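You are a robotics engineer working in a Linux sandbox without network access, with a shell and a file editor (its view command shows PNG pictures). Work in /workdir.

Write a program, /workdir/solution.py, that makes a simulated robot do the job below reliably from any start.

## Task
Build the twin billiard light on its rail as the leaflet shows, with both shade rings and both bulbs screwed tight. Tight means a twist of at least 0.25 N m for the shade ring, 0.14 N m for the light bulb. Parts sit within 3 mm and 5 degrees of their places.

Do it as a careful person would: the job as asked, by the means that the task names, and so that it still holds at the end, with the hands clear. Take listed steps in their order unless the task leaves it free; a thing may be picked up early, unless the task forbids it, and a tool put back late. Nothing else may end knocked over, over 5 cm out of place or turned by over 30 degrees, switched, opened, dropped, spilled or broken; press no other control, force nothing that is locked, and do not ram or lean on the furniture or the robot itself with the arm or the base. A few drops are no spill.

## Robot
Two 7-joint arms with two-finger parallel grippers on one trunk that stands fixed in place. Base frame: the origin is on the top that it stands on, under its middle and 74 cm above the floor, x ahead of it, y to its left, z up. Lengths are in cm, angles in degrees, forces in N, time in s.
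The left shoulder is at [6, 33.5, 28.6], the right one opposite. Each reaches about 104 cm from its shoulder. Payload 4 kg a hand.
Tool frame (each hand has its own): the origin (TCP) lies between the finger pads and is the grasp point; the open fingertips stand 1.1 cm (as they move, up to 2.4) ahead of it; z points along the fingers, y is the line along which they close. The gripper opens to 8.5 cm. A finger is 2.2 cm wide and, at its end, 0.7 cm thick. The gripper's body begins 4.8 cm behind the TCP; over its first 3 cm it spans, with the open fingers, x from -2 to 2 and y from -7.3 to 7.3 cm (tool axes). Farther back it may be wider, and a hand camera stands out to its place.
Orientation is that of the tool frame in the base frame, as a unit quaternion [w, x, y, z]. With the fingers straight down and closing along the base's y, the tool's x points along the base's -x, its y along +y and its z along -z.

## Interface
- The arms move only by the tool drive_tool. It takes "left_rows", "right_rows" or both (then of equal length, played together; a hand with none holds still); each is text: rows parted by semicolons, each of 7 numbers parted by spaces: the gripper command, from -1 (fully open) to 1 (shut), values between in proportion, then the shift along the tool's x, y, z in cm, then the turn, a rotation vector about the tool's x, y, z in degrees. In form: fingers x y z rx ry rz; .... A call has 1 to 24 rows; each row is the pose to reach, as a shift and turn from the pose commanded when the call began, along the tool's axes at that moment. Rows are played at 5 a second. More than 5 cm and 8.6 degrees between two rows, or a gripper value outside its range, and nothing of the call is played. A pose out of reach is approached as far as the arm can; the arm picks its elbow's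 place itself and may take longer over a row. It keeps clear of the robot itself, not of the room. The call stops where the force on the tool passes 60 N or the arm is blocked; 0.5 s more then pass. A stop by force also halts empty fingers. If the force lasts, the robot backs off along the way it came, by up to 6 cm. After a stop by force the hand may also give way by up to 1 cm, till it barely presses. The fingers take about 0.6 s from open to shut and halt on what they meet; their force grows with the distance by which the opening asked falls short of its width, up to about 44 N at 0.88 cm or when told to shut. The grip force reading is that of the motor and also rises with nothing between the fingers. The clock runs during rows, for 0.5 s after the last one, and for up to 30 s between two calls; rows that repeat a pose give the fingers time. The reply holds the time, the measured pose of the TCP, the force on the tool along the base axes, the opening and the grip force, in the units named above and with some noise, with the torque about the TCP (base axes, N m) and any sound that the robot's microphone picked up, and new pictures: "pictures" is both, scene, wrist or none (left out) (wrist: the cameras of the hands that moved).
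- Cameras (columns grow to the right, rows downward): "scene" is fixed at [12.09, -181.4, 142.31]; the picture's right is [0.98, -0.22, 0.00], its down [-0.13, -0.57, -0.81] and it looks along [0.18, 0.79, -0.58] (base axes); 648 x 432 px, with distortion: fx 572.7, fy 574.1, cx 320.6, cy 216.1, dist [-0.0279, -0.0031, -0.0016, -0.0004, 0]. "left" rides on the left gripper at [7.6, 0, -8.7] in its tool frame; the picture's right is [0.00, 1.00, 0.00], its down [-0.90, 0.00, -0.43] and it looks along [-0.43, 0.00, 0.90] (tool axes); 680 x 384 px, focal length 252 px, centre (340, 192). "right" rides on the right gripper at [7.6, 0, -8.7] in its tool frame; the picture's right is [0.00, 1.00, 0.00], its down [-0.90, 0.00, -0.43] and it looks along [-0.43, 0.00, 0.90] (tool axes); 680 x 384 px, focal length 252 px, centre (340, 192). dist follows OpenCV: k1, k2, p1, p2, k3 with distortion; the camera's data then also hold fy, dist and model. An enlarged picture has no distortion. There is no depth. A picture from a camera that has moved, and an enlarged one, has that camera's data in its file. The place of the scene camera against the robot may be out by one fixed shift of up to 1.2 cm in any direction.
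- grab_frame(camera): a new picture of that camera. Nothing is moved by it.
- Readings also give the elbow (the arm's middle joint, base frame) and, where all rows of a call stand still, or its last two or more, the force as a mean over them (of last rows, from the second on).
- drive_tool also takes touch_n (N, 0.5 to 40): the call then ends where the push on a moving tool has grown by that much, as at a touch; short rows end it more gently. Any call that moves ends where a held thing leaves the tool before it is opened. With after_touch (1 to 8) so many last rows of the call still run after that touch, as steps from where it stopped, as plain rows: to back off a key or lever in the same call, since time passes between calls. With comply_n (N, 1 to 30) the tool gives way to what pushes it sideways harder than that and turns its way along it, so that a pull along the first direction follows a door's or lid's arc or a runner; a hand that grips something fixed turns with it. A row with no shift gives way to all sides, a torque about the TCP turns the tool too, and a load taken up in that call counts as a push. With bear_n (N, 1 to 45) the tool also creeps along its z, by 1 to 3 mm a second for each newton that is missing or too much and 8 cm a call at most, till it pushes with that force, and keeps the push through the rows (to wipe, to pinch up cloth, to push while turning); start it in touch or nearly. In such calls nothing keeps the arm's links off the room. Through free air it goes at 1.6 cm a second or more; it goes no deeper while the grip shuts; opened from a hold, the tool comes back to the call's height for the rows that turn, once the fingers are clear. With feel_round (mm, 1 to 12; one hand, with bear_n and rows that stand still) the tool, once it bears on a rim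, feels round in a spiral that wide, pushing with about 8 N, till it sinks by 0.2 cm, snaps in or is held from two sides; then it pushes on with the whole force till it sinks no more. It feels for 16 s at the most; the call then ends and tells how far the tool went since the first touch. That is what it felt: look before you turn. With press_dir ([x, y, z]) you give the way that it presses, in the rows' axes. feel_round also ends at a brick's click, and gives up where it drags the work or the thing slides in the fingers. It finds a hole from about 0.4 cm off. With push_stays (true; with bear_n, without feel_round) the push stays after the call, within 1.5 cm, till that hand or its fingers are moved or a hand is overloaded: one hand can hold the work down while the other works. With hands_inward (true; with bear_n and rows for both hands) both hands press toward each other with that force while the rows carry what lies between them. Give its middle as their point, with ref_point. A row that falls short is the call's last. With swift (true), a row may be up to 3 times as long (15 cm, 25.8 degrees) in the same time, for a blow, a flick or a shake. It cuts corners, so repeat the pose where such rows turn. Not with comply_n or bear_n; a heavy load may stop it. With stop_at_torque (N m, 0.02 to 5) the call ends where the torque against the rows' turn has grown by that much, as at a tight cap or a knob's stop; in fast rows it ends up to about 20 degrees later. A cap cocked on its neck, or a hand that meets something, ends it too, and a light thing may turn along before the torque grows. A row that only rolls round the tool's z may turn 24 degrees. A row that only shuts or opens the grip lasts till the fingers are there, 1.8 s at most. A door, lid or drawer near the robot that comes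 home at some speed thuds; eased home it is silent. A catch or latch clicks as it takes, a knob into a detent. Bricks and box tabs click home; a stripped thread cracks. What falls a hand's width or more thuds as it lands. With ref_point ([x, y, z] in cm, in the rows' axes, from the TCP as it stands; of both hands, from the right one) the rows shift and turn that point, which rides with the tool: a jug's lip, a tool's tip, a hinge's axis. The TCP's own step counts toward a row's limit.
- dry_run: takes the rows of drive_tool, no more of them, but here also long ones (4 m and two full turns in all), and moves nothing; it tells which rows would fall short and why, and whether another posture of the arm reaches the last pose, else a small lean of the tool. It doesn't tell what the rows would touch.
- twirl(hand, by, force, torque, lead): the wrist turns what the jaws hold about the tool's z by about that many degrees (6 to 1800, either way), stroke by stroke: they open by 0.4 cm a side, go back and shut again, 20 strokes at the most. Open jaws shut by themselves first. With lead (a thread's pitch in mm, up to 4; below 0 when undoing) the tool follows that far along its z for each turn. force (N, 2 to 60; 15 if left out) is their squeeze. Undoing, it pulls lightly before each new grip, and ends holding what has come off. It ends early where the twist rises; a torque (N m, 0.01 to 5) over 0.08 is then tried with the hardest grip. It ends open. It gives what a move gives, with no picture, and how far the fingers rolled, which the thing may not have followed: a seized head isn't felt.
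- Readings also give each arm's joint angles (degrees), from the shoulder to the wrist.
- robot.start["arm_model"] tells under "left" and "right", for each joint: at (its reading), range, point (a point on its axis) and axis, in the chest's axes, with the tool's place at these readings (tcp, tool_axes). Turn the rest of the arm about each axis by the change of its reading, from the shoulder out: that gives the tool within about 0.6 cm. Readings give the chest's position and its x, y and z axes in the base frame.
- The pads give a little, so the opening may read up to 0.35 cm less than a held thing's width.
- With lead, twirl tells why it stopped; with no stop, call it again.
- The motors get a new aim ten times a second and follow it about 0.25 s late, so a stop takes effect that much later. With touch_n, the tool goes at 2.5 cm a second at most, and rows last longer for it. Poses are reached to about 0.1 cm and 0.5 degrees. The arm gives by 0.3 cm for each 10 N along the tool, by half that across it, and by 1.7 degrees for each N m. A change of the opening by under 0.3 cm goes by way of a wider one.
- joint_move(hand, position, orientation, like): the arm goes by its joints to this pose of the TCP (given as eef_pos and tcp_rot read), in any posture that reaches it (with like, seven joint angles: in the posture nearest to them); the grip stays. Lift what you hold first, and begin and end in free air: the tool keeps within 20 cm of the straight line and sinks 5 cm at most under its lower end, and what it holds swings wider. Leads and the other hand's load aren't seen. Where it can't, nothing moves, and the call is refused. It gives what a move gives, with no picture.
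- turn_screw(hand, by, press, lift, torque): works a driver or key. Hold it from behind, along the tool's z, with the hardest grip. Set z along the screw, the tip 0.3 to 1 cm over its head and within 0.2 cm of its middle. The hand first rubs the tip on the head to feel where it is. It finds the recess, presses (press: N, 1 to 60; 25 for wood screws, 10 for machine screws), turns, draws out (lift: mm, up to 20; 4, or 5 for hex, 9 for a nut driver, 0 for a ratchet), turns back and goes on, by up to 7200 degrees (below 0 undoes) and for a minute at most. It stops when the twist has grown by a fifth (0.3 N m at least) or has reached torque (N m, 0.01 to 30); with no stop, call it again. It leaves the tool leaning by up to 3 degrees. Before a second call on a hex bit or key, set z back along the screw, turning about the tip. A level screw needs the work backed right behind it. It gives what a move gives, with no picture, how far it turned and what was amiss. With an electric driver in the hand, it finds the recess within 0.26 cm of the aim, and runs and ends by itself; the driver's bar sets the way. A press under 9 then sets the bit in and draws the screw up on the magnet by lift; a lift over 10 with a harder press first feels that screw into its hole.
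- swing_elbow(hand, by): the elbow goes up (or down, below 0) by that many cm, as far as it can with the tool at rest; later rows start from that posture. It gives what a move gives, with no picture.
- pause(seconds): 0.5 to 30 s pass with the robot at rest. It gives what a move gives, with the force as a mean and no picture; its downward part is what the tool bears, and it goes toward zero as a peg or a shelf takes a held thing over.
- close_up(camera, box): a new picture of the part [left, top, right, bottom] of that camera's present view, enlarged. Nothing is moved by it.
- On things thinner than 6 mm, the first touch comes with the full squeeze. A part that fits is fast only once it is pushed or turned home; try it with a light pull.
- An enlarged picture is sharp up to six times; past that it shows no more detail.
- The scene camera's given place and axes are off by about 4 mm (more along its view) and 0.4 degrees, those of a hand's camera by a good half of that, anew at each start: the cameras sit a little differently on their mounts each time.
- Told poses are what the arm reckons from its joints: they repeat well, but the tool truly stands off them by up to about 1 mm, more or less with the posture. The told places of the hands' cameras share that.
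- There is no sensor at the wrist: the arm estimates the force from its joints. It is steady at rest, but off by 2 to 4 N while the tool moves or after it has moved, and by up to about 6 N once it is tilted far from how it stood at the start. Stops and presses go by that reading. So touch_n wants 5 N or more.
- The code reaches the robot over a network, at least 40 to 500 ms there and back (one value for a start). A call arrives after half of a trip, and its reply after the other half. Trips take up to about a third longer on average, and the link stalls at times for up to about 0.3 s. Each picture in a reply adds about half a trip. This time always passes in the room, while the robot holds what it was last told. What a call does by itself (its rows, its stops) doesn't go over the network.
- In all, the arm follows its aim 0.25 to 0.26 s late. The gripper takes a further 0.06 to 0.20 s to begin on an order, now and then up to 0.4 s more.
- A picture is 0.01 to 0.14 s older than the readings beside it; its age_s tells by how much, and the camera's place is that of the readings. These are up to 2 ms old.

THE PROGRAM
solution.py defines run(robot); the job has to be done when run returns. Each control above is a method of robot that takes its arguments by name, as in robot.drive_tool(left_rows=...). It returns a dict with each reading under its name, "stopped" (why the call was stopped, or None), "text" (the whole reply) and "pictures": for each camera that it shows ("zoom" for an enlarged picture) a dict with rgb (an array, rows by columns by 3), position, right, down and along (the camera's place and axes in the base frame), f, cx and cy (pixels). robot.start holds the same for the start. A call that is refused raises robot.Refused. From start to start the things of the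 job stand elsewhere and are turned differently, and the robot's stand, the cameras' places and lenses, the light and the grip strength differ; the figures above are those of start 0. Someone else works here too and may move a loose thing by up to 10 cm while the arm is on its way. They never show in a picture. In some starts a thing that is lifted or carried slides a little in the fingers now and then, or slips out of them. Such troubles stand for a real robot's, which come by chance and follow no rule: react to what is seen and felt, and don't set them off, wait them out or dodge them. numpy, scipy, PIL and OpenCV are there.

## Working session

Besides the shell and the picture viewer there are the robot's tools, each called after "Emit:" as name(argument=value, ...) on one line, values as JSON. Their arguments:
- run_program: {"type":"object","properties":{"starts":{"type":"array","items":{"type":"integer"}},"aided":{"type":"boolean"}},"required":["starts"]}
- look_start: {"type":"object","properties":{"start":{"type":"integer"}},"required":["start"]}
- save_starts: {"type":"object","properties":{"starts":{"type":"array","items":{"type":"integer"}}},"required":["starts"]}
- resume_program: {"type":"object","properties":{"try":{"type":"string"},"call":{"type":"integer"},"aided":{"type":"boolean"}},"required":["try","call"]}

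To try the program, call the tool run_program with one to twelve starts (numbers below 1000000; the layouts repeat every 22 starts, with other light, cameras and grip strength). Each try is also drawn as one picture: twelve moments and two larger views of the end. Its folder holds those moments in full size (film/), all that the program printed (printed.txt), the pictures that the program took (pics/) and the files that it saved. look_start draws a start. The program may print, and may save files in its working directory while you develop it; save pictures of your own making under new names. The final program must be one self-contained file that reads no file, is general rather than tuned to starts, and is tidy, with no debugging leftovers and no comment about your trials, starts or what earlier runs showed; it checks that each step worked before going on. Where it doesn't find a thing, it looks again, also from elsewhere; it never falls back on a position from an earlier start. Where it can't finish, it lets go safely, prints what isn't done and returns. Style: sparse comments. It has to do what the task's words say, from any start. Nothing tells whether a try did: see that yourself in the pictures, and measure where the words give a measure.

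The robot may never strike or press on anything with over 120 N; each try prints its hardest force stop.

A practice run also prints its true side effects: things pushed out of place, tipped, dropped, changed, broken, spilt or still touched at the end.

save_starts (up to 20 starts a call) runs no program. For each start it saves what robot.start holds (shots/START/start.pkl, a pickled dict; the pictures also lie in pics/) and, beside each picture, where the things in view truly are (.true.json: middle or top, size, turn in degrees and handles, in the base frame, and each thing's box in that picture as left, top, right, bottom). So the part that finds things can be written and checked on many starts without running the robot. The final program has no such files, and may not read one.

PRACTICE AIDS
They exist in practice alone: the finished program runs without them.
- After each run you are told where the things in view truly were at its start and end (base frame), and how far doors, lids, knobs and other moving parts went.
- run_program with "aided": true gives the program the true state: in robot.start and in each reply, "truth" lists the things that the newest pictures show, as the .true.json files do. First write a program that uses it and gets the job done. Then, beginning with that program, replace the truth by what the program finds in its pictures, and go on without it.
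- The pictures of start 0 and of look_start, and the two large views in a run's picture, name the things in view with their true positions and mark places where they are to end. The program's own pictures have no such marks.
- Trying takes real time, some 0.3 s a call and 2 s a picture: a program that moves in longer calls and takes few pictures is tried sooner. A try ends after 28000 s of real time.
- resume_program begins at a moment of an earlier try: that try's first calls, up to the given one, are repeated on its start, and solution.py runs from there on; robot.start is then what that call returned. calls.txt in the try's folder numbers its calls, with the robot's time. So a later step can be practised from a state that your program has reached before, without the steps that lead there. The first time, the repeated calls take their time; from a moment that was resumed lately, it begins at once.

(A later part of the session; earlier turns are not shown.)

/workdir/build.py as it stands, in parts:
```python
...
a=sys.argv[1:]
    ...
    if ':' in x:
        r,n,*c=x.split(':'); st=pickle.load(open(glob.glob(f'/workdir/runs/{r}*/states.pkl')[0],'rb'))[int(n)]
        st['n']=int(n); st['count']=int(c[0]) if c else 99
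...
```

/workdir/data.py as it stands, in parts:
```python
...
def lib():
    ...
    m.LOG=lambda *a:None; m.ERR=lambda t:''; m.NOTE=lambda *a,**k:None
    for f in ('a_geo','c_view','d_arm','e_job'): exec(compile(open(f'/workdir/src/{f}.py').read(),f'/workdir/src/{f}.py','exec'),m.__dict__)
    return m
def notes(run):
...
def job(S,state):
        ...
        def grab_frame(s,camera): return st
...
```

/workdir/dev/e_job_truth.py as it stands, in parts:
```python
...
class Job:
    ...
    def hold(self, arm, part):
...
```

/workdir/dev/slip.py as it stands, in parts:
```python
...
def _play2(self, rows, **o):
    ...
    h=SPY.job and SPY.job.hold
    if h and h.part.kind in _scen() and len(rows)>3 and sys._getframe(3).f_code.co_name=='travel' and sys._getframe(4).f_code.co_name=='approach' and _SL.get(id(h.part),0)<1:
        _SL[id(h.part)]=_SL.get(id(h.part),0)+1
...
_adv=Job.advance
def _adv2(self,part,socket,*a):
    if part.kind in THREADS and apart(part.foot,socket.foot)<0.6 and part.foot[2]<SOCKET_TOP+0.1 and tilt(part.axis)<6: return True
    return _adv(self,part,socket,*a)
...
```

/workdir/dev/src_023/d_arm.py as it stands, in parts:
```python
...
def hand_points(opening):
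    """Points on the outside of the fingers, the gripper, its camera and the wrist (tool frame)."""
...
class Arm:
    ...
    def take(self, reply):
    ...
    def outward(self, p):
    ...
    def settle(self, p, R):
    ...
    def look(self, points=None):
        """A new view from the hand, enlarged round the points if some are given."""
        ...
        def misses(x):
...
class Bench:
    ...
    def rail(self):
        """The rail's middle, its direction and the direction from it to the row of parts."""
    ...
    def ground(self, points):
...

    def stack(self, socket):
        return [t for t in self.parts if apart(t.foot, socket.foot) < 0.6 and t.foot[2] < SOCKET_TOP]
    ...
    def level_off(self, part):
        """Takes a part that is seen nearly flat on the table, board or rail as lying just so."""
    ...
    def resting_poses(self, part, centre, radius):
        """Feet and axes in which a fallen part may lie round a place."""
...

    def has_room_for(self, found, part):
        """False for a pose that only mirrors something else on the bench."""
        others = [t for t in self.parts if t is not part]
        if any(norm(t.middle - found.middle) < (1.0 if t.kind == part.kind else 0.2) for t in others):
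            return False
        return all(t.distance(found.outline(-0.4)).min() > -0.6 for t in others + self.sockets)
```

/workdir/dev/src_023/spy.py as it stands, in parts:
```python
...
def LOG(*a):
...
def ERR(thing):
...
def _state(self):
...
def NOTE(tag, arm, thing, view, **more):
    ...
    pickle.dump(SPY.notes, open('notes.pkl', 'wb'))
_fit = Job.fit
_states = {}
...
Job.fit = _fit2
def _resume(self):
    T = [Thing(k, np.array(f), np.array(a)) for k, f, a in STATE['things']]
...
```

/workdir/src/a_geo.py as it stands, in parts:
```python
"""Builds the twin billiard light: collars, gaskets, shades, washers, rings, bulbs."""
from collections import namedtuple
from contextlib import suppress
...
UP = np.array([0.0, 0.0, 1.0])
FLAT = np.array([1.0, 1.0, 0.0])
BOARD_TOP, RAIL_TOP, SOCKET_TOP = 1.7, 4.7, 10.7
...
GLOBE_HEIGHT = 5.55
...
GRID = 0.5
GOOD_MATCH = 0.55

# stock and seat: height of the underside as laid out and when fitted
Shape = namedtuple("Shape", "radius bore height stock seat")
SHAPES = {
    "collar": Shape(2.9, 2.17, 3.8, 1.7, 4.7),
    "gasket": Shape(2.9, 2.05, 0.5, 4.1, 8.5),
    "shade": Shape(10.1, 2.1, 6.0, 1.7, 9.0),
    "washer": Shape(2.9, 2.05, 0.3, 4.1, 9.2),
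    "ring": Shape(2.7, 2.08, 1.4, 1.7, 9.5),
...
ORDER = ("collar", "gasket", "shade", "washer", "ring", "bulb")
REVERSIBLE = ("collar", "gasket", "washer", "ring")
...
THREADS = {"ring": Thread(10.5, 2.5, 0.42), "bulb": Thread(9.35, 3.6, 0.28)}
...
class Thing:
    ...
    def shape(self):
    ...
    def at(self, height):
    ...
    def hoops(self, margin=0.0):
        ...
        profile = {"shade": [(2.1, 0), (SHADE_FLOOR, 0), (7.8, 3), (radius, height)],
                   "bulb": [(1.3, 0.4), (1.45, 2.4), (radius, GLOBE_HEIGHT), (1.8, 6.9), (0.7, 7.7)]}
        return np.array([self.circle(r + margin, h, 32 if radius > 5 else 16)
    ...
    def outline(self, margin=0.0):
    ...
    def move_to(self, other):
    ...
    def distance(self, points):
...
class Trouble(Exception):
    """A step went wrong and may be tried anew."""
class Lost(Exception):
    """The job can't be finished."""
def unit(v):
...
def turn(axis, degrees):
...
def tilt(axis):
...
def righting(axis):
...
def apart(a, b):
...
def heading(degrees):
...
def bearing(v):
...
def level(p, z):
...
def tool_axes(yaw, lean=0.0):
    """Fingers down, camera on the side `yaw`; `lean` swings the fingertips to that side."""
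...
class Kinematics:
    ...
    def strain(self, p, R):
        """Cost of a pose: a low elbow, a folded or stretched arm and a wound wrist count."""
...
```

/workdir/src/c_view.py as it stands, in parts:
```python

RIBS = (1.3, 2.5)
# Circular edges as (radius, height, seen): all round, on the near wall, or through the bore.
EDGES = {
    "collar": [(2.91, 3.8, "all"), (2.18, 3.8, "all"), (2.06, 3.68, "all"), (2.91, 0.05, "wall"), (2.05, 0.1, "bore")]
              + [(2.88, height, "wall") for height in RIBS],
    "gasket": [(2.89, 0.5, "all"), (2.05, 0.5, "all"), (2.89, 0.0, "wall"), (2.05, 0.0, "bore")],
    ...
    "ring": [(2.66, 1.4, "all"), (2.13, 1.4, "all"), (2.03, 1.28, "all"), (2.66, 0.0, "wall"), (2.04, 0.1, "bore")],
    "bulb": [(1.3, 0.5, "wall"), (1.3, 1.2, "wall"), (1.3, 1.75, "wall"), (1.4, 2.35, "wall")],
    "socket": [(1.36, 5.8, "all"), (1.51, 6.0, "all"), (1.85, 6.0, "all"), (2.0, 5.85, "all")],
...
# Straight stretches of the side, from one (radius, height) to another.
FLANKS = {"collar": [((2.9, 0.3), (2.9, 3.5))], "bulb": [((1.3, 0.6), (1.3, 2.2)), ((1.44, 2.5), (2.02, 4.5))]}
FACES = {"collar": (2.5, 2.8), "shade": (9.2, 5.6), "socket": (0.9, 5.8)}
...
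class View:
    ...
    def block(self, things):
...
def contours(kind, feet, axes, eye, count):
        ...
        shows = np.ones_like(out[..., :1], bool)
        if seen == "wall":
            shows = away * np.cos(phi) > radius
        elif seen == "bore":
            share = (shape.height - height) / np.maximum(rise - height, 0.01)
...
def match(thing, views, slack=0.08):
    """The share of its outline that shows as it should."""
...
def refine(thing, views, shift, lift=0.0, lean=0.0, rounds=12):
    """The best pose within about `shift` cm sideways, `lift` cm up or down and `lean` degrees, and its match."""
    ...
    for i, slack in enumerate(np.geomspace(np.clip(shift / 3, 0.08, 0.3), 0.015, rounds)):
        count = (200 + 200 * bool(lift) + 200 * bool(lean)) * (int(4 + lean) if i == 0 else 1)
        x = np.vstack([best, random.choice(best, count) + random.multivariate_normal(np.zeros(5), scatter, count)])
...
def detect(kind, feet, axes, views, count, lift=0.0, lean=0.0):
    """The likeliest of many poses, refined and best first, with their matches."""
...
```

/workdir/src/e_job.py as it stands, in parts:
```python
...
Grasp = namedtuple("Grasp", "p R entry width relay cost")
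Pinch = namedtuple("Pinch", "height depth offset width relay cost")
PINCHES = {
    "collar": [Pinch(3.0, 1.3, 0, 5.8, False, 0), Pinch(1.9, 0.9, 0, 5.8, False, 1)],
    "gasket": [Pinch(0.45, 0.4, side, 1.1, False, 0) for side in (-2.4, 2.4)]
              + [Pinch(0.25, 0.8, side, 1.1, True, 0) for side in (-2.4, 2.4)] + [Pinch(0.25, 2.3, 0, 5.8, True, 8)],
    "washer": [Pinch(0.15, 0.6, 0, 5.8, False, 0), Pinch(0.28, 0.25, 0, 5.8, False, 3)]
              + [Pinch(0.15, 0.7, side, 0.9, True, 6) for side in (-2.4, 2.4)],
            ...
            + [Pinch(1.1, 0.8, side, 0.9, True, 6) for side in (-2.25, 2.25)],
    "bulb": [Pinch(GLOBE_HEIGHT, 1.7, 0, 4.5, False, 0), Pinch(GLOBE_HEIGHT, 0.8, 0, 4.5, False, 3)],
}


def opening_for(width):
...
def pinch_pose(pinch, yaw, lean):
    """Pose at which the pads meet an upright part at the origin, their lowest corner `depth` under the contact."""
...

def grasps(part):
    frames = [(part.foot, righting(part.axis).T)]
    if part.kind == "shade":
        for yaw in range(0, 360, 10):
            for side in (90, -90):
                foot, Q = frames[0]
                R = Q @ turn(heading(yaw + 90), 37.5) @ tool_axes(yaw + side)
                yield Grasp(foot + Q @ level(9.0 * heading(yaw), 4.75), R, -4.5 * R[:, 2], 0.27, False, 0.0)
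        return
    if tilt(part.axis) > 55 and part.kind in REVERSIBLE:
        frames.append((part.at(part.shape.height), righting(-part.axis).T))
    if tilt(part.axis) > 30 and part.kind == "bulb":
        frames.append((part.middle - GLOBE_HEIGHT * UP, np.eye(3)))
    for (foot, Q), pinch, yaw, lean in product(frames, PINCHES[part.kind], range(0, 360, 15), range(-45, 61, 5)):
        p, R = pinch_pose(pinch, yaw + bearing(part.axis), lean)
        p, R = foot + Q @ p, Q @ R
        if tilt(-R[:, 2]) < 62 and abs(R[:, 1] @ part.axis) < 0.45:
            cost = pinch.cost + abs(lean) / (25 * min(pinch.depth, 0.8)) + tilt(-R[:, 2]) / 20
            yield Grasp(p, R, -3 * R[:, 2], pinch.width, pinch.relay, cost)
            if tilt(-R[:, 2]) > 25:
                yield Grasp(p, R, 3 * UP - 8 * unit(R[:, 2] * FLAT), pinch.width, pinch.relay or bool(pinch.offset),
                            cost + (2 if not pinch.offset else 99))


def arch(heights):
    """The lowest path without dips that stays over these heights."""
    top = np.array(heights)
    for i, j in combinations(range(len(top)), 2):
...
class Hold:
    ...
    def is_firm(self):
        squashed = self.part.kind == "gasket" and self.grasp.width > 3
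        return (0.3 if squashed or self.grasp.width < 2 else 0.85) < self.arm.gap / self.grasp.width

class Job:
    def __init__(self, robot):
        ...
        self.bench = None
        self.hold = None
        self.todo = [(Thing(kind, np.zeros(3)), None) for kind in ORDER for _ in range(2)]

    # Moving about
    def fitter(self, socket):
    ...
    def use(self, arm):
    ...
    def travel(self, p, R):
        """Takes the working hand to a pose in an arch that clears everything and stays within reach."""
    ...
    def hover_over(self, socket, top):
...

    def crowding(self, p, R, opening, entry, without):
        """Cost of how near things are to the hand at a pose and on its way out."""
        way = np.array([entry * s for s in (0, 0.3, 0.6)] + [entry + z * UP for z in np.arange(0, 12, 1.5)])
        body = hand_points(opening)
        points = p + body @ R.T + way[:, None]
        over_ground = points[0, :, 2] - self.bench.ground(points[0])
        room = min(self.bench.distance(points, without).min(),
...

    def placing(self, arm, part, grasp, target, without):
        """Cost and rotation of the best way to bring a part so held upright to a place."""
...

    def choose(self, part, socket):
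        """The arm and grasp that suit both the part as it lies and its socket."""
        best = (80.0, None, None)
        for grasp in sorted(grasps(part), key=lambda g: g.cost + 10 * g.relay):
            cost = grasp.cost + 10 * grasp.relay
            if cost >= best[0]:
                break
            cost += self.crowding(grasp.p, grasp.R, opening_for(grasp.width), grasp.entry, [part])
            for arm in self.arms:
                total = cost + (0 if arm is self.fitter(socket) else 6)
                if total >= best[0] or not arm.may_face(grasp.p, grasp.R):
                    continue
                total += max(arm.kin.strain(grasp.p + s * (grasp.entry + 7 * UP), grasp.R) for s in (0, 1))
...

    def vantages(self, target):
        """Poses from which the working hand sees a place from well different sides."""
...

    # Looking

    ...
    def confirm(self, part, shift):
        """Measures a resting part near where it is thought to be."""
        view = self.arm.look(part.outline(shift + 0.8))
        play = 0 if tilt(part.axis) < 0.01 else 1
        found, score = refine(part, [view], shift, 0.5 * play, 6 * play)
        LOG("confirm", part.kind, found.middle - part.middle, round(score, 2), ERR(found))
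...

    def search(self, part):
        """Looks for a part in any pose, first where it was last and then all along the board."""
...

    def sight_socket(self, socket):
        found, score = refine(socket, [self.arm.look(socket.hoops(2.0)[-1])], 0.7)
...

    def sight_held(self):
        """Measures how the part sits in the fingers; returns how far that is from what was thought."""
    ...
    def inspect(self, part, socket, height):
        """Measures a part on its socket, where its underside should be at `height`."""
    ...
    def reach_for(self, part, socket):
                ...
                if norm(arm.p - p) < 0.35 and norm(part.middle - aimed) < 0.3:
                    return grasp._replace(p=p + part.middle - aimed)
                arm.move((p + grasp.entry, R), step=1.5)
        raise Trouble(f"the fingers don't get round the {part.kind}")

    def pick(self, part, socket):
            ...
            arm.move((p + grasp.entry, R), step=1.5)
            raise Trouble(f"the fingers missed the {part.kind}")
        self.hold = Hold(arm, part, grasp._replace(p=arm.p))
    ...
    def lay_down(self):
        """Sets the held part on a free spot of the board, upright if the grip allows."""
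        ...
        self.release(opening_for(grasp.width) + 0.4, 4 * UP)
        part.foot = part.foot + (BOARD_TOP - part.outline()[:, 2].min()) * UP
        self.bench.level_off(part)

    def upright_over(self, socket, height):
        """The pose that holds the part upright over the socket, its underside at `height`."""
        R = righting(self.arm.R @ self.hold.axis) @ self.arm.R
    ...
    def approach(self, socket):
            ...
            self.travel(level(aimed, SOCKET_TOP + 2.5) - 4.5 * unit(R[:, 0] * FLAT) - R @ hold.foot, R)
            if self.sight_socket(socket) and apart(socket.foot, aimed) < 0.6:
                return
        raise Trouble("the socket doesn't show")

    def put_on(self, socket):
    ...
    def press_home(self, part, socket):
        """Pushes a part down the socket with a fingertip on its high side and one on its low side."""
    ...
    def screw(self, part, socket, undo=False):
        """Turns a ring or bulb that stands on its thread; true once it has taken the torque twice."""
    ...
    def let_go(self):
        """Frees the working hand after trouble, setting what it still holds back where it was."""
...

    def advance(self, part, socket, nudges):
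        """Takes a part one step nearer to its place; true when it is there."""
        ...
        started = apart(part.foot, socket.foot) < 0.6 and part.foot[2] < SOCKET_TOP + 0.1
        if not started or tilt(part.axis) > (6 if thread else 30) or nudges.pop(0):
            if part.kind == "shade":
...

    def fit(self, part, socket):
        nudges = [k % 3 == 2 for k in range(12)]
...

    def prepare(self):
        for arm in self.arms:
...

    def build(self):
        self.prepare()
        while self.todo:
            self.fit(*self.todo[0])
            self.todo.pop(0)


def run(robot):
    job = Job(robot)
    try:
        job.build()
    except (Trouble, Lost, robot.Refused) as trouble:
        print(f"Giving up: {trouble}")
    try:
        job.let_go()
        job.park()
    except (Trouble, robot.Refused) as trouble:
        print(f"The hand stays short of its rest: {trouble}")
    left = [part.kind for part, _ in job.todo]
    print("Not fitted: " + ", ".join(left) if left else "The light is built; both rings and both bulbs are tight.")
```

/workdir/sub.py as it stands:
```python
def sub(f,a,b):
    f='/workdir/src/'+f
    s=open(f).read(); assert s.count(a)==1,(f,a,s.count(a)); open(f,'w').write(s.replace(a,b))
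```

```bash
cd /workdir && cat > /tmp/e.py <<'EOF'
import sys; sys.path.insert(0,'/workdir')
from sub import sub
def between(f,a,b,new):
    f='/workdir/src/'+f; s=open(f).read(); i=s.index(a); j=s.index(b,i) if b else len(s); open(f,'w').write(s[:i]+new+s[j:])
open('/workdir/sub.py','a').write('''
def between(f,a,b,new):
    f='/workdir/src/'+f; s=open(f).read(); i=s.index(a); j=s.index(b,i) if b else len(s); open(f,'w').write(s[:i]+new+s[j:])
''')
sub('c_view.py','RIBS = (1.3, 2.5)\n','')
sub('c_view.py',''' (2.91, 0.05, "wall"), (2.05, 0.1, "bore")]
              + [(2.88, height, "wall") for height in RIBS],''',''' (2.05, 0.1, "bore"),
               (2.88, 2.57, "wall"), (2.88, 1.21, "wall"), (2.91, 0.05, "wall")],''')
sub('c_view.py','[(1.3, 0.5, "wall"), (1.3, 1.2, "wall"), (1.3, 1.75, "wall"), (1.4, 2.35, "wall")]','[(1.28, 0.25, "base"), (1.3, 1.0, "wall"), (1.3, 1.6, "wall"), (1.35, 2.3, "wall")]')
sub('c_view.py','((1.3, 0.6), (1.3, 2.2))','((1.3, 0.4), (1.3, 2.2))')
sub('c_view.py','''        if seen == "wall":
            shows = away * np.cos(phi) > radius
''','''        if seen in ("wall", "base"):
            shows = (away * np.cos(phi) > radius) | (seen == "base") & (rise < 0)
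''')
sub('c_view.py','all round, on the near wall, or through the bore','all round, on the near wall, also from below, or through the bore')
sub('c_view.py','int(4 + lean)','int(3 + 0.6 * shift * lean)')
sub('a_geo.py','"bulb": [(1.3, 0.4),','"bulb": [(1.3, 0.25),')

between('e_job.py','def grasps(part):','def arch(','''def grasps(part):
    frames = [(part.foot, righting(part.axis).T)]
    if part.kind == "shade":
        for yaw, side in product(range(0, 360, 10), (90, -90)):
            foot, Q = frames[0]
            R = Q @ turn(heading(yaw + 90), 37.5) @ tool_axes(yaw + side)
            yield Grasp(foot + Q @ level(9.0 * heading(yaw), 4.75), R, -4.5 * R[:, 2], 0.27, False, 0.0)
        return
    if tilt(part.axis) > 55 and part.kind in REVERSIBLE:
        frames.append((part.at(part.shape.height), righting(-part.axis).T))
    if tilt(part.axis) > 30 and part.kind == "bulb":
        frames += [(part.middle - GLOBE_HEIGHT * Q[:, 2], Q) for Q in (turn(part.axis * FLAT, a) for a in (0, -18, 18))]
    stances = [(lean, 0) for lean in range(-45, 61, 5)] + [(0, -0.9), (0, 0.9)]
    for pinch, (lean, slide) in product(PINCHES[part.kind], stances):
        p0, R0 = pinch_pose(pinch, bearing(part.axis), lean)
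        for (foot, Q), spin in product(frames, SPINS):
            R = Q @ spin @ R0
            slant = tilt(-R[:, 2])
            if slant < 62 and abs(R[:, 1] @ part.axis) < 0.45:
                p = foot + Q @ spin @ p0 + slide * R[:, 0]
                cost = pinch.cost + abs(lean) / (25 * np.clip(pinch.depth, 0.3, 0.8)) + slant / 20 + 2 * abs(slide)
                yield Grasp(p, R, -3 * R[:, 2], pinch.width, pinch.relay, cost)
                if slant > 25 and not pinch.offset:
                    yield Grasp(p, R, 3 * UP - 8 * unit(R[:, 2] * FLAT), pinch.width, pinch.relay, cost + 2)


''')
sub('e_job.py','''Pinch(GLOBE_HEIGHT, 0.8, 0, 4.5, False, 3)],
}
''','''Pinch(GLOBE_HEIGHT, 0.8, 0, 4.5, False, 3),
             Pinch(GLOBE_HEIGHT, 0.15, 0, 4.5, True, 2)],
}
SPINS = [turn(UP, yaw) for yaw in range(0, 360, 15)]
''')
sub('e_job.py','''        return (0.3 if squashed or self.grasp.width < 2 else 0.85) < self.arm.gap / self.grasp.width''',
'''        least = (0.3 if squashed or self.grasp.width < 2 else 0.85) * self.grasp.width
        return self.arm.gap > max(least, 1.04 * self.arm.opening)''')
between('e_job.py','    def crowding(','    def placing(','''    def crowding(self, p, R, opening, entry, without):
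        """Cost of how near things are to the hand at a pose and on its way out."""
        way = [entry * s for s in np.arange(0, 1, 1.3 / norm(entry))] + [entry + z * UP for z in np.arange(0, 12, 1.5)]
        return self.bench.crowding(p + hand_points(opening) @ R.T + np.array(way)[:, None], without).max()

''')
sub('d_arm.py','''    def stack(self, socket):''','''    def crowding(self, hands, without):
        """Cost of how near things are to sets of hand points; fingertips may come right down to the ground."""
        over_ground = hands[..., 2] - self.ground(hands)
        over_ground = np.where(hand_points(0)[:, 2] > 2, 20 * over_ground + 2, 3 * over_ground)
        room = np.minimum(self.distance(hands, without), over_ground).min(-1)
        return np.maximum(2 - room, 0) ** 2 + 30 * np.maximum(0.3 - room, 0) + 200 * np.maximum(-room, 0)

    def hides(self, thing, eye):
        ray = thing.middle + np.arange(2, 20, 0.8)[:, None] * unit(eye - thing.middle)
        return self.distance(ray, [t for t in self.parts if t.kind == thing.kind]).min() < -0.3

    def stack(self, socket):''')
between('e_job.py','    def choose(','            for arm in self.arms:','''    def choose(self, part, socket):
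        """The arm and grasp that suit both the part as it lies and its socket."""
        options, best = list(grasps(part)), (90.0, None, None)
        bodies = {width: hand_points(opening_for(width)) for width in {g.width for g in options}}
        crowded = self.bench.crowding(np.array([g.p + bodies[g.width] @ g.R.T for g in options]), [part])
        costs = np.array([g.cost + 10 * g.relay + 5 * sum(alike(g, other) for other in self.misses) for g in options])
        for i in np.argsort(costs + crowded):
            if costs[i] + crowded[i] >= best[0]:
                break
            grasp = options[i]
            cost = costs[i] + self.crowding(grasp.p, grasp.R, opening_for(grasp.width), grasp.entry, [part])
''')
sub('e_job.py','def arch(heights):','''def alike(grasp, other):
    return grasp.width == other.width and norm(grasp.p - other.p) < 1.5 and np.sum(grasp.R * other.R) > 2.85


def arch(heights):''')
between('e_job.py','    def vantages(','    # Looking','''    def vantages(self, thing, count):
        """Poses from which the working hand sees a thing from well different sides."""
        arm, options = self.arm, []
        for yaw, lean in product(range(-90, 91, 30), (-35, -20, 10, 30, 50, 65)):
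            R = tool_axes(arm.outward(thing.middle) + yaw, lean)
            p = thing.middle - R @ [2, 0, 20]
            if self.crowding(p, R, 1.0, UP, []) < 1 and arm.kin.strain(p, R) < 1:
                options.append((p, R, p + R @ arm.lens["position"]))
        options = [option for option in options if not self.bench.hides(thing, option[2])] or options
        sights = np.array([unit(thing.middle - eye) for _, _, eye in options]).reshape(-1, 3)
        chosen = []
        while len(chosen) < min(count, len(options)):
            chosen.append(((sights @ sights[chosen].T).max(1, initial=0.6) + 0.3 * sights[:, 2]).argmin())
        return [options[i][:2] for i in chosen]

''')
between('e_job.py','    def search(self','    def sight_socket(','''    def look_round(self, thing, part, count, points=None):
        """Views of where a part may be, from several sides."""
        arm = self.use(self.fitter(min(self.bench.sockets, key=lambda s: apart(s.foot, thing.middle))))
        arm.opening, views = 0.8, []
        for pose in self.vantages(thing, count):
            with suppress(Trouble):
                self.travel(*pose)
            views.append(arm.look(points).block(self.bench.others(part)))
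        return views or [arm.look(points)]

    def search(self, part):
        """Looks for a part in any pose, first where it was last and then all along the board."""
        middle, along, across = self.bench.rail()
        places = sorted((middle + u * along + v * across for u in (-36, -12, 12, 36) for v in (14, -4)),
                        key=lambda place: apart(place, part.foot))
        for place in [part.middle * FLAT] + 2 * places:
            views = self.look_round(Thing(part.kind, place + 5 * UP), part, 4)
            NOTE("search", self.arm, part, None, count=len(views), place=place)
            results = detect(part.kind, *self.bench.resting_poses(part, place, 20), views, 10, 0.8, 12)
            LOG("search", part.kind, place, [(t.middle.round(1).tolist(), round(tilt(t.axis)), round(s, 2)) for t, s in results[:3]], ERR(part))
            for rough in [t for t, score in results if score > 0.38 and self.bench.has_room_for(t, part)][:2]:
                found, score = refine(rough, self.look_round(rough, part, 3, rough.outline(1.5)), 0.6, 0.6, 15)
                LOG("closer", found.middle, found.axis, round(score, 2), ERR(found))
                if score > GOOD_MATCH and self.bench.has_room_for(found, part):
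                    part.move_to(found)
                    return self.bench.level_off(part)
        raise Lost(f"the {part.kind} is nowhere to be seen")

''')
sub('d_arm.py','''    def has_room_for(self, found, part):
        """False for a pose that only mirrors something else on the bench."""
        others = [t for t in self.parts if t is not part]
''','''    def others(self, part):
        return [t for t in self.sockets + self.parts if t is not part]

    def has_room_for(self, found, part):
        """False for a pose that only mirrors something else on the bench."""
        others = self.others(part)
''')
sub('d_arm.py','for t in others + self.sockets)','for t in others)')
sub('e_job.py','''        view = self.arm.look(part.outline(shift + 0.8))
''','''        view = self.arm.look(part.outline(shift + 0.8)).block(self.bench.others(part))
''')
sub('e_job.py','shift, 0.5 * play, 6 * play)','shift, 0.3 * play, 3 * play)')
sub('e_job.py','''            if self.sight_socket(socket) and apart(socket.foot, aimed) < 0.6:
                return
''','''            if self.sight_socket(socket) and apart(socket.foot, aimed) < 0.6:
                return self.check_shade(socket)
''')
sub('e_job.py','''    def sight_held(self):''','''    def check_shade(self, socket):
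        """A shade lies loose till its ring is on; one that has come off is fitted anew."""
        loose = [t for t in self.bench.stack(socket) if t.foot[2] > SHAPES["shade"].seat - 0.2 and t.kind != "gasket"]
        if loose and loose[0].kind == "shade" and loose[-1].kind not in THREADS:
            score = match(loose[0], [self.arm.look()], 0.3)
            LOG("shade check", round(score, 2))
            if score < 0.35:
                self.todo[:0] = [(t, socket) for t in loose]
                self.astray.update(loose)
                raise Trouble("a shade has come off")

    def sight_held(self):''')
sub('e_job.py','''        self.hold = None
        self.todo =''','''        self.hold = None
        self.astray, self.misses = set(), []
        self.todo =''')
sub('e_job.py','''                    return grasp._replace(p=p + part.middle - aimed)
''','''                    return grasp._replace(p=p + part.middle - aimed)
                self.misses.append(grasp)
''')
sub('e_job.py','''            raise Trouble(f"the fingers missed the {part.kind}")''','''            self.misses.append(grasp)
            raise Trouble(f"the fingers missed the {part.kind}")''')
sub('e_job.py','def advance(self, part, socket, nudges):','def advance(self, part, socket, afresh):')
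sub('e_job.py','or nudges.pop(0):','or (afresh and abs(part.foot[2] - seat) > 0.6):')
between('e_job.py','    def fit(self','    def prepare(','')
between('e_job.py','    def build(self','\ndef run(','''    def build(self):
        self.prepare()
        tries = Counter()
        while self.todo:
            part, socket = self.todo[0]
            tries[part] += 1
            if tries[part] > PATIENCE:
                raise Lost(f"the {part.kind} doesn't come to sit right")
            try:
                if part in self.astray:
                    self.search(part)
                    self.astray.remove(part)
                if self.advance(part, socket, afresh=tries[part] % 4 == 0):
                    self.todo.pop(0)
            except (Trouble, self.robot.Refused) as trouble:
                print(f"Looking again: {trouble}")
                LOG("TROUBLE", trouble)
                self.astray.add(part)
                with suppress(Trouble):
                    self.let_go()

''')
sub('a_geo.py','import namedtuple','import Counter, namedtuple')
sub('a_geo.py','GOOD_MATCH = 0.55\n','GOOD_MATCH = 0.55\nPATIENCE = 14\n')
between('spy.py','_fit = Job.fit','def _resume','''_adv0 = Job.advance
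_states = {}
def _adv1(self, part, socket, afresh):
    _states[SPY.n] = _state(self)
    pickle.dump(_states, open('states.pkl', 'wb'))
    LOG('FIT', SPY.n, part.kind, self.bench.sockets.index(socket))
    return _adv0(self, part, socket, afresh)
Job.advance = _adv1
''')
s=open('/workdir/dev/slip.py').read()
s=s[:s.index('_fit3=')].replace('def _adv2(self,part,socket,*a)','def _adv2(self,part,socket,**a)').replace('socket,*a)','socket,**a)')+'PATIENCE=7\n'
open('/workdir/dev/slip.py','w').write(s)
EOF
python /tmp/e.py && python build.py
cat > dev/v7.py <<'EOF'
import sys,time; sys.path.insert(0,'/workdir')
from data import *
S=lib(); S.LOG=lambda *a: print(*a[1:4],*a[5:10],end=' ')
N=notes('023_start6'); st=[n['state'] for n in N if n['n']==411][0]
def test(kind,k,r,az,z,axis):
    j=job(S,st); b=j.bench
    for t in b.parts:
        i=[x for x in b.parts if x.kind==t.kind].index(t)
        if S.ORDER.index(t.kind)<S.ORDER.index(kind): t.move_to(S.Thing(t.kind,S.level(b.sockets[i].foot,t.shape.seat)))
        elif t.kind in('shade','gasket','washer') and t.kind!=kind or kind in ('collar','washer') and t.kind==kind: t.foot=t.foot+[0,-200,0]
    part=[x for x in b.parts if x.kind==kind][k]
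    part.axis=S.turn(S.UP,az)@S.unit(axis); part.foot=np.zeros(3); part.foot=S.level(b.sockets[k].foot+r*S.heading(az),z)-part.middle
    t=time.time(); print(k,az,end=' ')
    try:
        arm,g=j.choose(part,b.sockets[k]); print('gcost',round(g.cost,1),'room',b.distance(g.p+S.hand_points(S.opening_for(g.width))@g.R.T,[part]).min().round(2),end=' ')
    except S.Trouble as e: print(e,end=' ')
    print(f'{time.time()-t:.0f}s',flush=True)
s,c=np.sin(np.radians(28)),np.cos(np.radians(28))
for k,az in ((0,0),(0,130),(1,240),(1,20)):
    if 'w' in sys.argv[1]: test('washer',k,4.65,az,10.65,(-s,0,c))
    if 'b' in sys.argv[1]: test('bulb',k,4.5,az,11.8,(0.35,1,0))
    if 'u' in sys.argv[1]: test('washer',k,8,az-20,1.85,(0,0,1))
    if 'r' in sys.argv[1]: test('ring',k,4.4,az,11.0,(-s,0,c))
EOF
(python dev/v7.py wu > /tmp/a.txt 2>&1 & python dev/v7.py br > /tmp/b.txt 2>&1; wait); cat /tmp/a.txt /tmp/b.txt
```

```text
0 0 washer right 10.9 yaw 0 z [ 0.47  0.   -0.88] 5.8 gcost 6.2 room 0.29 0s
0 -20 washer right 42.7 yaw 105 z [-0.18  0.68 -0.71] 5.8 gcost 13.2 room -0.01 0s
0 130 washer right 10.6 yaw -50 z [-0.3   0.36 -0.88] 5.8 gcost 6.2 room 0.29 0s
0 110 the washer lies where no hand can take it 0s
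1 240 washer left 10.6 yaw 60 z [-0.23 -0.41 -0.88] 5.8 gcost 6.2 room 0.29 0s
1 220 the washer lies where no hand can take it 0s
1 20 washer left 10.6 yaw 20 z [ 0.44  0.16 -0.88] 5.8 gcost 6.2 room 0.29 0s
1 0 the washer lies where no hand can take it 0s
0 0 bulb right 21.3 yaw 52 z [ 0.14 -0.31 -0.94] 4.5 gcost 5.0 room 0.2 0s
0 0 ring right 4.9 yaw 0 z [-0.03  0.   -1.  ] 5.4 gcost 1.6 room 0.32 0s
0 130 bulb right 21.5 yaw 2 z [ 0.15  0.31 -0.94] 4.5 gcost 5.0 room 0.2 0s
0 130 ring right 5.3 yaw -50 z [-0.35  0.42 -0.84] 5.4 gcost 1.9 room 0.36 0s
1 240 bulb left 22.4 yaw -68 z [-0.34  0.04 -0.94] 4.5 gcost 5.0 room 0.2 0s
1 240 ring left 5.3 yaw 60 z [-0.27 -0.47 -0.84] 5.4 gcost 1.9 room 0.36 0s
1 20 bulb left 21.8 yaw 72 z [ 0.24 -0.25 -0.94] 4.5 gcost 5.0 room 0.2 0s
1 20 ring left 5.1 yaw 20 z [-0.03 -0.01 -1.  ] 5.4 gcost 1.6 room 0.32 0s
```

```bash
cd /workdir; python - <<'EOF'
s=open('build.py').read()
s=s.replace("st=pickle.load(open(glob.glob(f'/workdir/runs/{r}*/states.pkl')[0],'rb'))[int(n)]","d=glob.glob(f'/workdir/runs/{r}*')[0]; st=pickle.load(open(d+'/states.pkl','rb')).get(int(n)) or [m['state'] for m in pickle.load(open(d+'/notes.pkl','rb')) if m['n']<=int(n)][-1]")
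open('build.py','w').write(s)
EOF
cat > /tmp/x.py <<'EOF'
def _build(self):
    self.prepare(); part,socket=self.todo[0]
    self.search(part)
    self.pick(part,socket); self.put_on(socket); self.inspect(part,socket,10.5)
    arm=self.arm
    p,R=pinch_pose(PINCHES['ring'][0],arm.outward(socket.foot),0); p=p+level(socket.foot,part.foot[2]+0.15)
    arm.opening=6.5; self.travel(p+4*UP,R); arm.settle(p,R)
    arm.take(self.robot.twirl(hand=arm.side,by=360,lead=2.5,torque=0.4)); self.robot.grab_frame(camera=arm.side)
    self.todo=[]
Job.build=_build
EOF
python build.py 023_start8:293 /tmp/x.py
```

```text
(no output)
```

Emit:
resume_program(try="023_start8", call=293, aided=true)

```text
start 8: the program ran to its end; ended at 604 s after 61 calls; force stops 0; side effects: none; picture: runs/025_start8/film.png
truly, at the start (base frame, cm): ribbed lamp collar middle [49.1, -17.3, 3.6], turned 135.0 degrees; shade gasket middle [42.8, -23.7, 4.4], turned 135.0 degrees; lamp shade middle [21.6, -20.2, 4.7], turned 135.0 degrees; brass washer middle [36.4, -30.1, 4.3], turned 135.0 degrees; ribbed lamp collar middle [68.2, 1.8, 3.6], turned 135.0 degrees; shade gasket middle [74.6, 8.1, 4.4], turned 135.0 degrees; lamp shade middle [71.1, 29.3, 4.7], turned 135.0 degrees; brass washer middle [81.0, 14.5, 4.3], turned 135.0 degrees; shade ring middle [30.1, -36.4, 2.4], turned 135.0 degrees; light bulb middle [55.9, -10.6, 6.0], turned 135.0 degrees; shade ring middle [87.3, 20.9, 2.4], turned 135.0 degrees; light bulb middle [61.5, -5.0, 6.0], turned 135.0 degrees; light rail middle [46.7, 4.2, 6.2], turned 45.0 degrees; billiard light leaflet middle [25.0, 22.5, 13.3], turned 34.0 degrees; lamp work board middle [50.6, 0.4, 2.3], turned 45.0 degrees
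truly, at the end (base frame, cm): ribbed lamp collar middle [37.8, -4.5, 6.6], turned 150.0 degrees; lamp shade middle [37.7, -4.5, 12.0], turned 134.0 degrees; brass washer middle [36.4, -30.1, 4.3], turned 135.0 degrees; ribbed lamp collar middle [55.2, 13.4, 6.6], turned 151.0 degrees; lamp shade middle [55.1, 13.3, 12.0], turned 139.0 degrees; brass washer middle [81.0, 14.5, 4.3], turned 135.0 degrees; shade ring middle [30.1, -36.4, 2.4], turned 135.0 degrees; light bulb middle [55.9, -10.6, 6.0], turned 135.0 degrees; shade ring middle [55.2, 13.4, 10.9], turned 135.0 degrees; light bulb middle [61.5, -5.0, 6.0], turned 135.0 degrees; billiard light leaflet middle [25.0, 22.5, 13.3], turned 34.0 degrees; teal t-shirt middle [43.8, 67.7, 3.5], its own corners (two of the hem, then the upper outer ends) [[46.4, 73.7, 0.1], [46.1, 66.8, 0.1], [35.6, 61.0, 0.1], [39.4, 68.8, 0.1]], the middle of its top edge [41.2, 68.1, 7.7], 17% lying open
The light is built; both rings and both bulbs are tight.
```

```bash
cd /workdir; ./ev 025_start8 | cut -c1-170; tail -12 runs/025_start8/log.txt | sed 's/  */ /g; s/ q \[[^]]*\]//' | cut -c1-170 | grep -A2 twirl; grep -o "('ring', ([^)]*), [0-9]*)" runs/025_start8/log.txt | tr '\n' ' ' | sed "s/'ring', //g"
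```

```text
search ring [56.94 16.9 0. ] [([45.5, 25.6, 2.9], 90, 0.74), ([55.4, 12.6, 9.7], 1, 0.7), ([55.5, 13.1, 10.0], 0, 0.7)] TRUE [55.5 13. 9.9] tilt 180
closer [45.02 25.37 2.3 ] [0.56 -0.83 0.03] 0.46 TRUE [55.5 13. 9.9] tilt 180
closer [55.56 13. 9.98] [-0.02 0.01 1. ] 0.89 ERR [0.06 -0. 0.08] tilt 1/180
choose ring left 2.4 [55.53 13.02 11.6 ] yaw -29 z [0.02 -0.01 -1. ] 5.4 False [22. 40. 0. 85. -0. 53. 7.]
confirm ring [-0.07 0.02 -0.18] 0.87 ERR [-0.02 0.02 -0.1 ] tilt 1/180
confirm ring [-0.04 0.04 -0.06] 0.85 ERR [-0.05 0.06 -0.16] tilt 1/180
confirm ring [0.04 -0.01 0.09] 0.81 ERR [-0.01 0.05 -0.06] tilt 0/180
held ring [-0.02 -0.01 0.09] 0.84 1.0 slid [-0.01 -0.01 0.11] 0.83 1.1 -0.0 ERR [-0.05 -0.06 -0.04] tilt 1/179
socket [-0.29 0.3 -0. ] 0.89
shade check 0.91
held ring [0.05 0.01 0.07] 0.83 1.0 slid [0.02 0.02 0.03] 0.83 0.7 -0.004 ERR [0.07 -0.03 -0. ] tilt 1/179
held ring [-0.09 -0.01 -0.14] 0.85 1.1 slid [-0.09 -0.01 -0.14] 0.86 1.1 0.003 ERR [-0.08 -0.03 -0.05] tilt 1/179
held ring [0. 0.02 -0.01] 0.85 0.3 slid [0.02 0.02 0. ] 0.85 0.2 -0.001 ERR [-0.05 0.04 -0.12] tilt 0/180
put ring [55.21 13.32 10.39]
socket [-0.02 0.02 -0. ] 0.78
inspect ring [-0.12 0.05 -0.15] 0.92 askew [-0.1 0.06 -0.14] 1 0.92 0.001 ERR [-0.08 -0.01 -0.15] tilt 1/180
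 350 t593 twirl l [55.27 13.32 12.57] F [ 0 -1 -1] g 6.72 0.1 360.0 ('ring', (55.2, 13.4, 10.9), 180)
 352 t595 drive l [55.27 13.31 15.62] F [-1 0 -3] g 6.55 0.1 
 353 t601 drive l [49.98 31.88 29.85] F [ 0 -1 -1] g 6.55 0.1 ('-shirt', (43.8, 67.7, 3.5), None)
((30.1, -36.4, 2.4), 0) ((55.5, 13.0, 9.9), 180) ((51.7, 15.2, 14.0), 179) ((51.7, 15.2, 14.1), 179) ((55.3, 13.4, 13.1), 179) ((55.3, 13.3, 13.0), 179) ((55.4, 13.4, 13.1), 179) ((55.2, 13.4, 11.8), 179) ((55.3, 13.4, 11.8), 179) ((55.3, 13.3, 11.9), 179) ((55.3, 13.3, 12.0), 180) ((55.3, 13.3, 11.8), 180) ((55.2, 13.4, 11.2), 180) ((55.2, 13.4, 10.9), 180) 
```

```bash
cd /workdir; W=150 ./lg 025_start8 "held ring" 5 2 | sed 's/ q \[[^]]*\]//'
```

```text
 318 t532 l [55.39 13.12 11.36] F [-1 0 0] g 6.55 0.0 
confirm ring [0.04 -0.01 0.09] 0.81 ERR [-0.01 0.05 -0.06] tilt 0/180
 320 t534 l [55.46 13.07 11.46] F [0 1 1] g 6.55 0.1 
 321 t536 l [55.47 13.06 11.46] F [-1 1 1] g 5.41 22.3 
 322 t538 l [55.36 13.04 14.29] F [0 -1 0] g 5.36 22.4 ('collar', (37.8, -4.5, 6.6), 0) ('gasket', (37.7, -4.5, 8.8), 0) ('shad
held ring [-0.02 -0.01 0.09] 0.84 1.0 slid [-0.01 -0.01 0.11] 0.83 1.1 -0.0 ERR [-0.05 -0.06 -0.04] tilt 1/179
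 324 t542 l [51.71 15.22 15.53] F [0 -2 0] g 5.36 22.0 ('ring', (51.7, 15.2, 14.0), 179) IN [-0.01 0. 1.53]
 325 close ('ring', (51.7, 15.2, 14.1), 179)
```

```bash
cd /workdir && cat > /tmp/e.py <<'EOF'
import sys; sys.path.insert(0,'/workdir')
from sub import *
between('e_job.py','    def advance(','    def prepare(','''    def advance(self, part, socket, afresh):
        """Takes a part one step nearer to its place; true when it is there."""
        seat, thread = part.shape.seat, THREADS.get(part.kind)
        started = apart(part.foot, socket.foot) < 0.6 and part.foot[2] < SOCKET_TOP + 0.1
        started &= tilt(part.axis) < 6 and part in self.offered if thread else tilt(part.axis) < 30
        fast = not thread
        if not started or (afresh and abs(part.foot[2] - seat) > 0.6):
            if part.kind == "shade":
                self.use(self.fitter(socket))
                self.hover_over(socket, SOCKET_TOP)
                self.sight_socket(socket)
            self.pick(part, socket)
            if self.hold.grasp.relay:
                self.lay_down()
                return False
            self.put_on(socket)
            self.offered.add(part)
            self.inspect(part, socket, thread.start if thread else seat)
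        elif thread:
            self.use(self.fitter(socket))
            fast = self.screw(part, socket)
            self.inspect(part, socket, seat)
            if fast and part.foot[2] > seat + 0.35:
                self.screw(part, socket, undo=True)
                self.inspect(part, socket, thread.start)
        else:
            self.use(self.fitter(socket))
            self.press_home(part, socket)
            self.inspect(part, socket, seat)
        return fast and norm(part.foot - level(socket.foot, seat)) < 0.35 and tilt(part.axis) < 4

''')
sub('e_job.py','self.astray, self.misses = set(), []','self.astray, self.offered, self.misses = set(), set(), []')
sub('e_job.py','''        part.foot = part.foot + (BOARD_TOP - part.outline()[:, 2].min()) * UP
        self.bench.level_off(part)
''','''        part.foot = part.foot + (BOARD_TOP - part.outline()[:, 2].min()) * UP
        self.bench.level_off(part)
        if tilt(part.axis) > 1:
            self.astray.add(part)
''')
sub('e_job.py','''                if score > GOOD_MATCH and self.bench.has_room_for(found, part):
                    part.move_to(found)
                    return''','''                if score > GOOD_MATCH + 0.03 and self.bench.has_room_for(found, part):
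                    part.move_to(found)
                    return''')
EOF
python /tmp/e.py; sed -i 's/_SL.get(id(h.part),0)<1/_SL.get(id(h.part),0)<TIMES/; s/^PATIENCE=7/PATIENCE=11/; s/    if part.kind in THREADS and apart/    if (part.kind=="bulb" or part.kind=="ring" and "bulb" not in _scen()) and part in self.offered and apart/' dev/slip.py
cat > /tmp/plan.py <<'EOF'
SEED=100; TIMES=2
PLAN=[('collar','gasket'),('collar','shade'),('collar','washer'),('washer','ring'),('washer','ring'),('washer','ring'),('bulb',),('bulb',),('bulb',),('bulb',)]
EOF
python build.py /tmp/plan.py dev/slip.py
```

```text
(no output)
```

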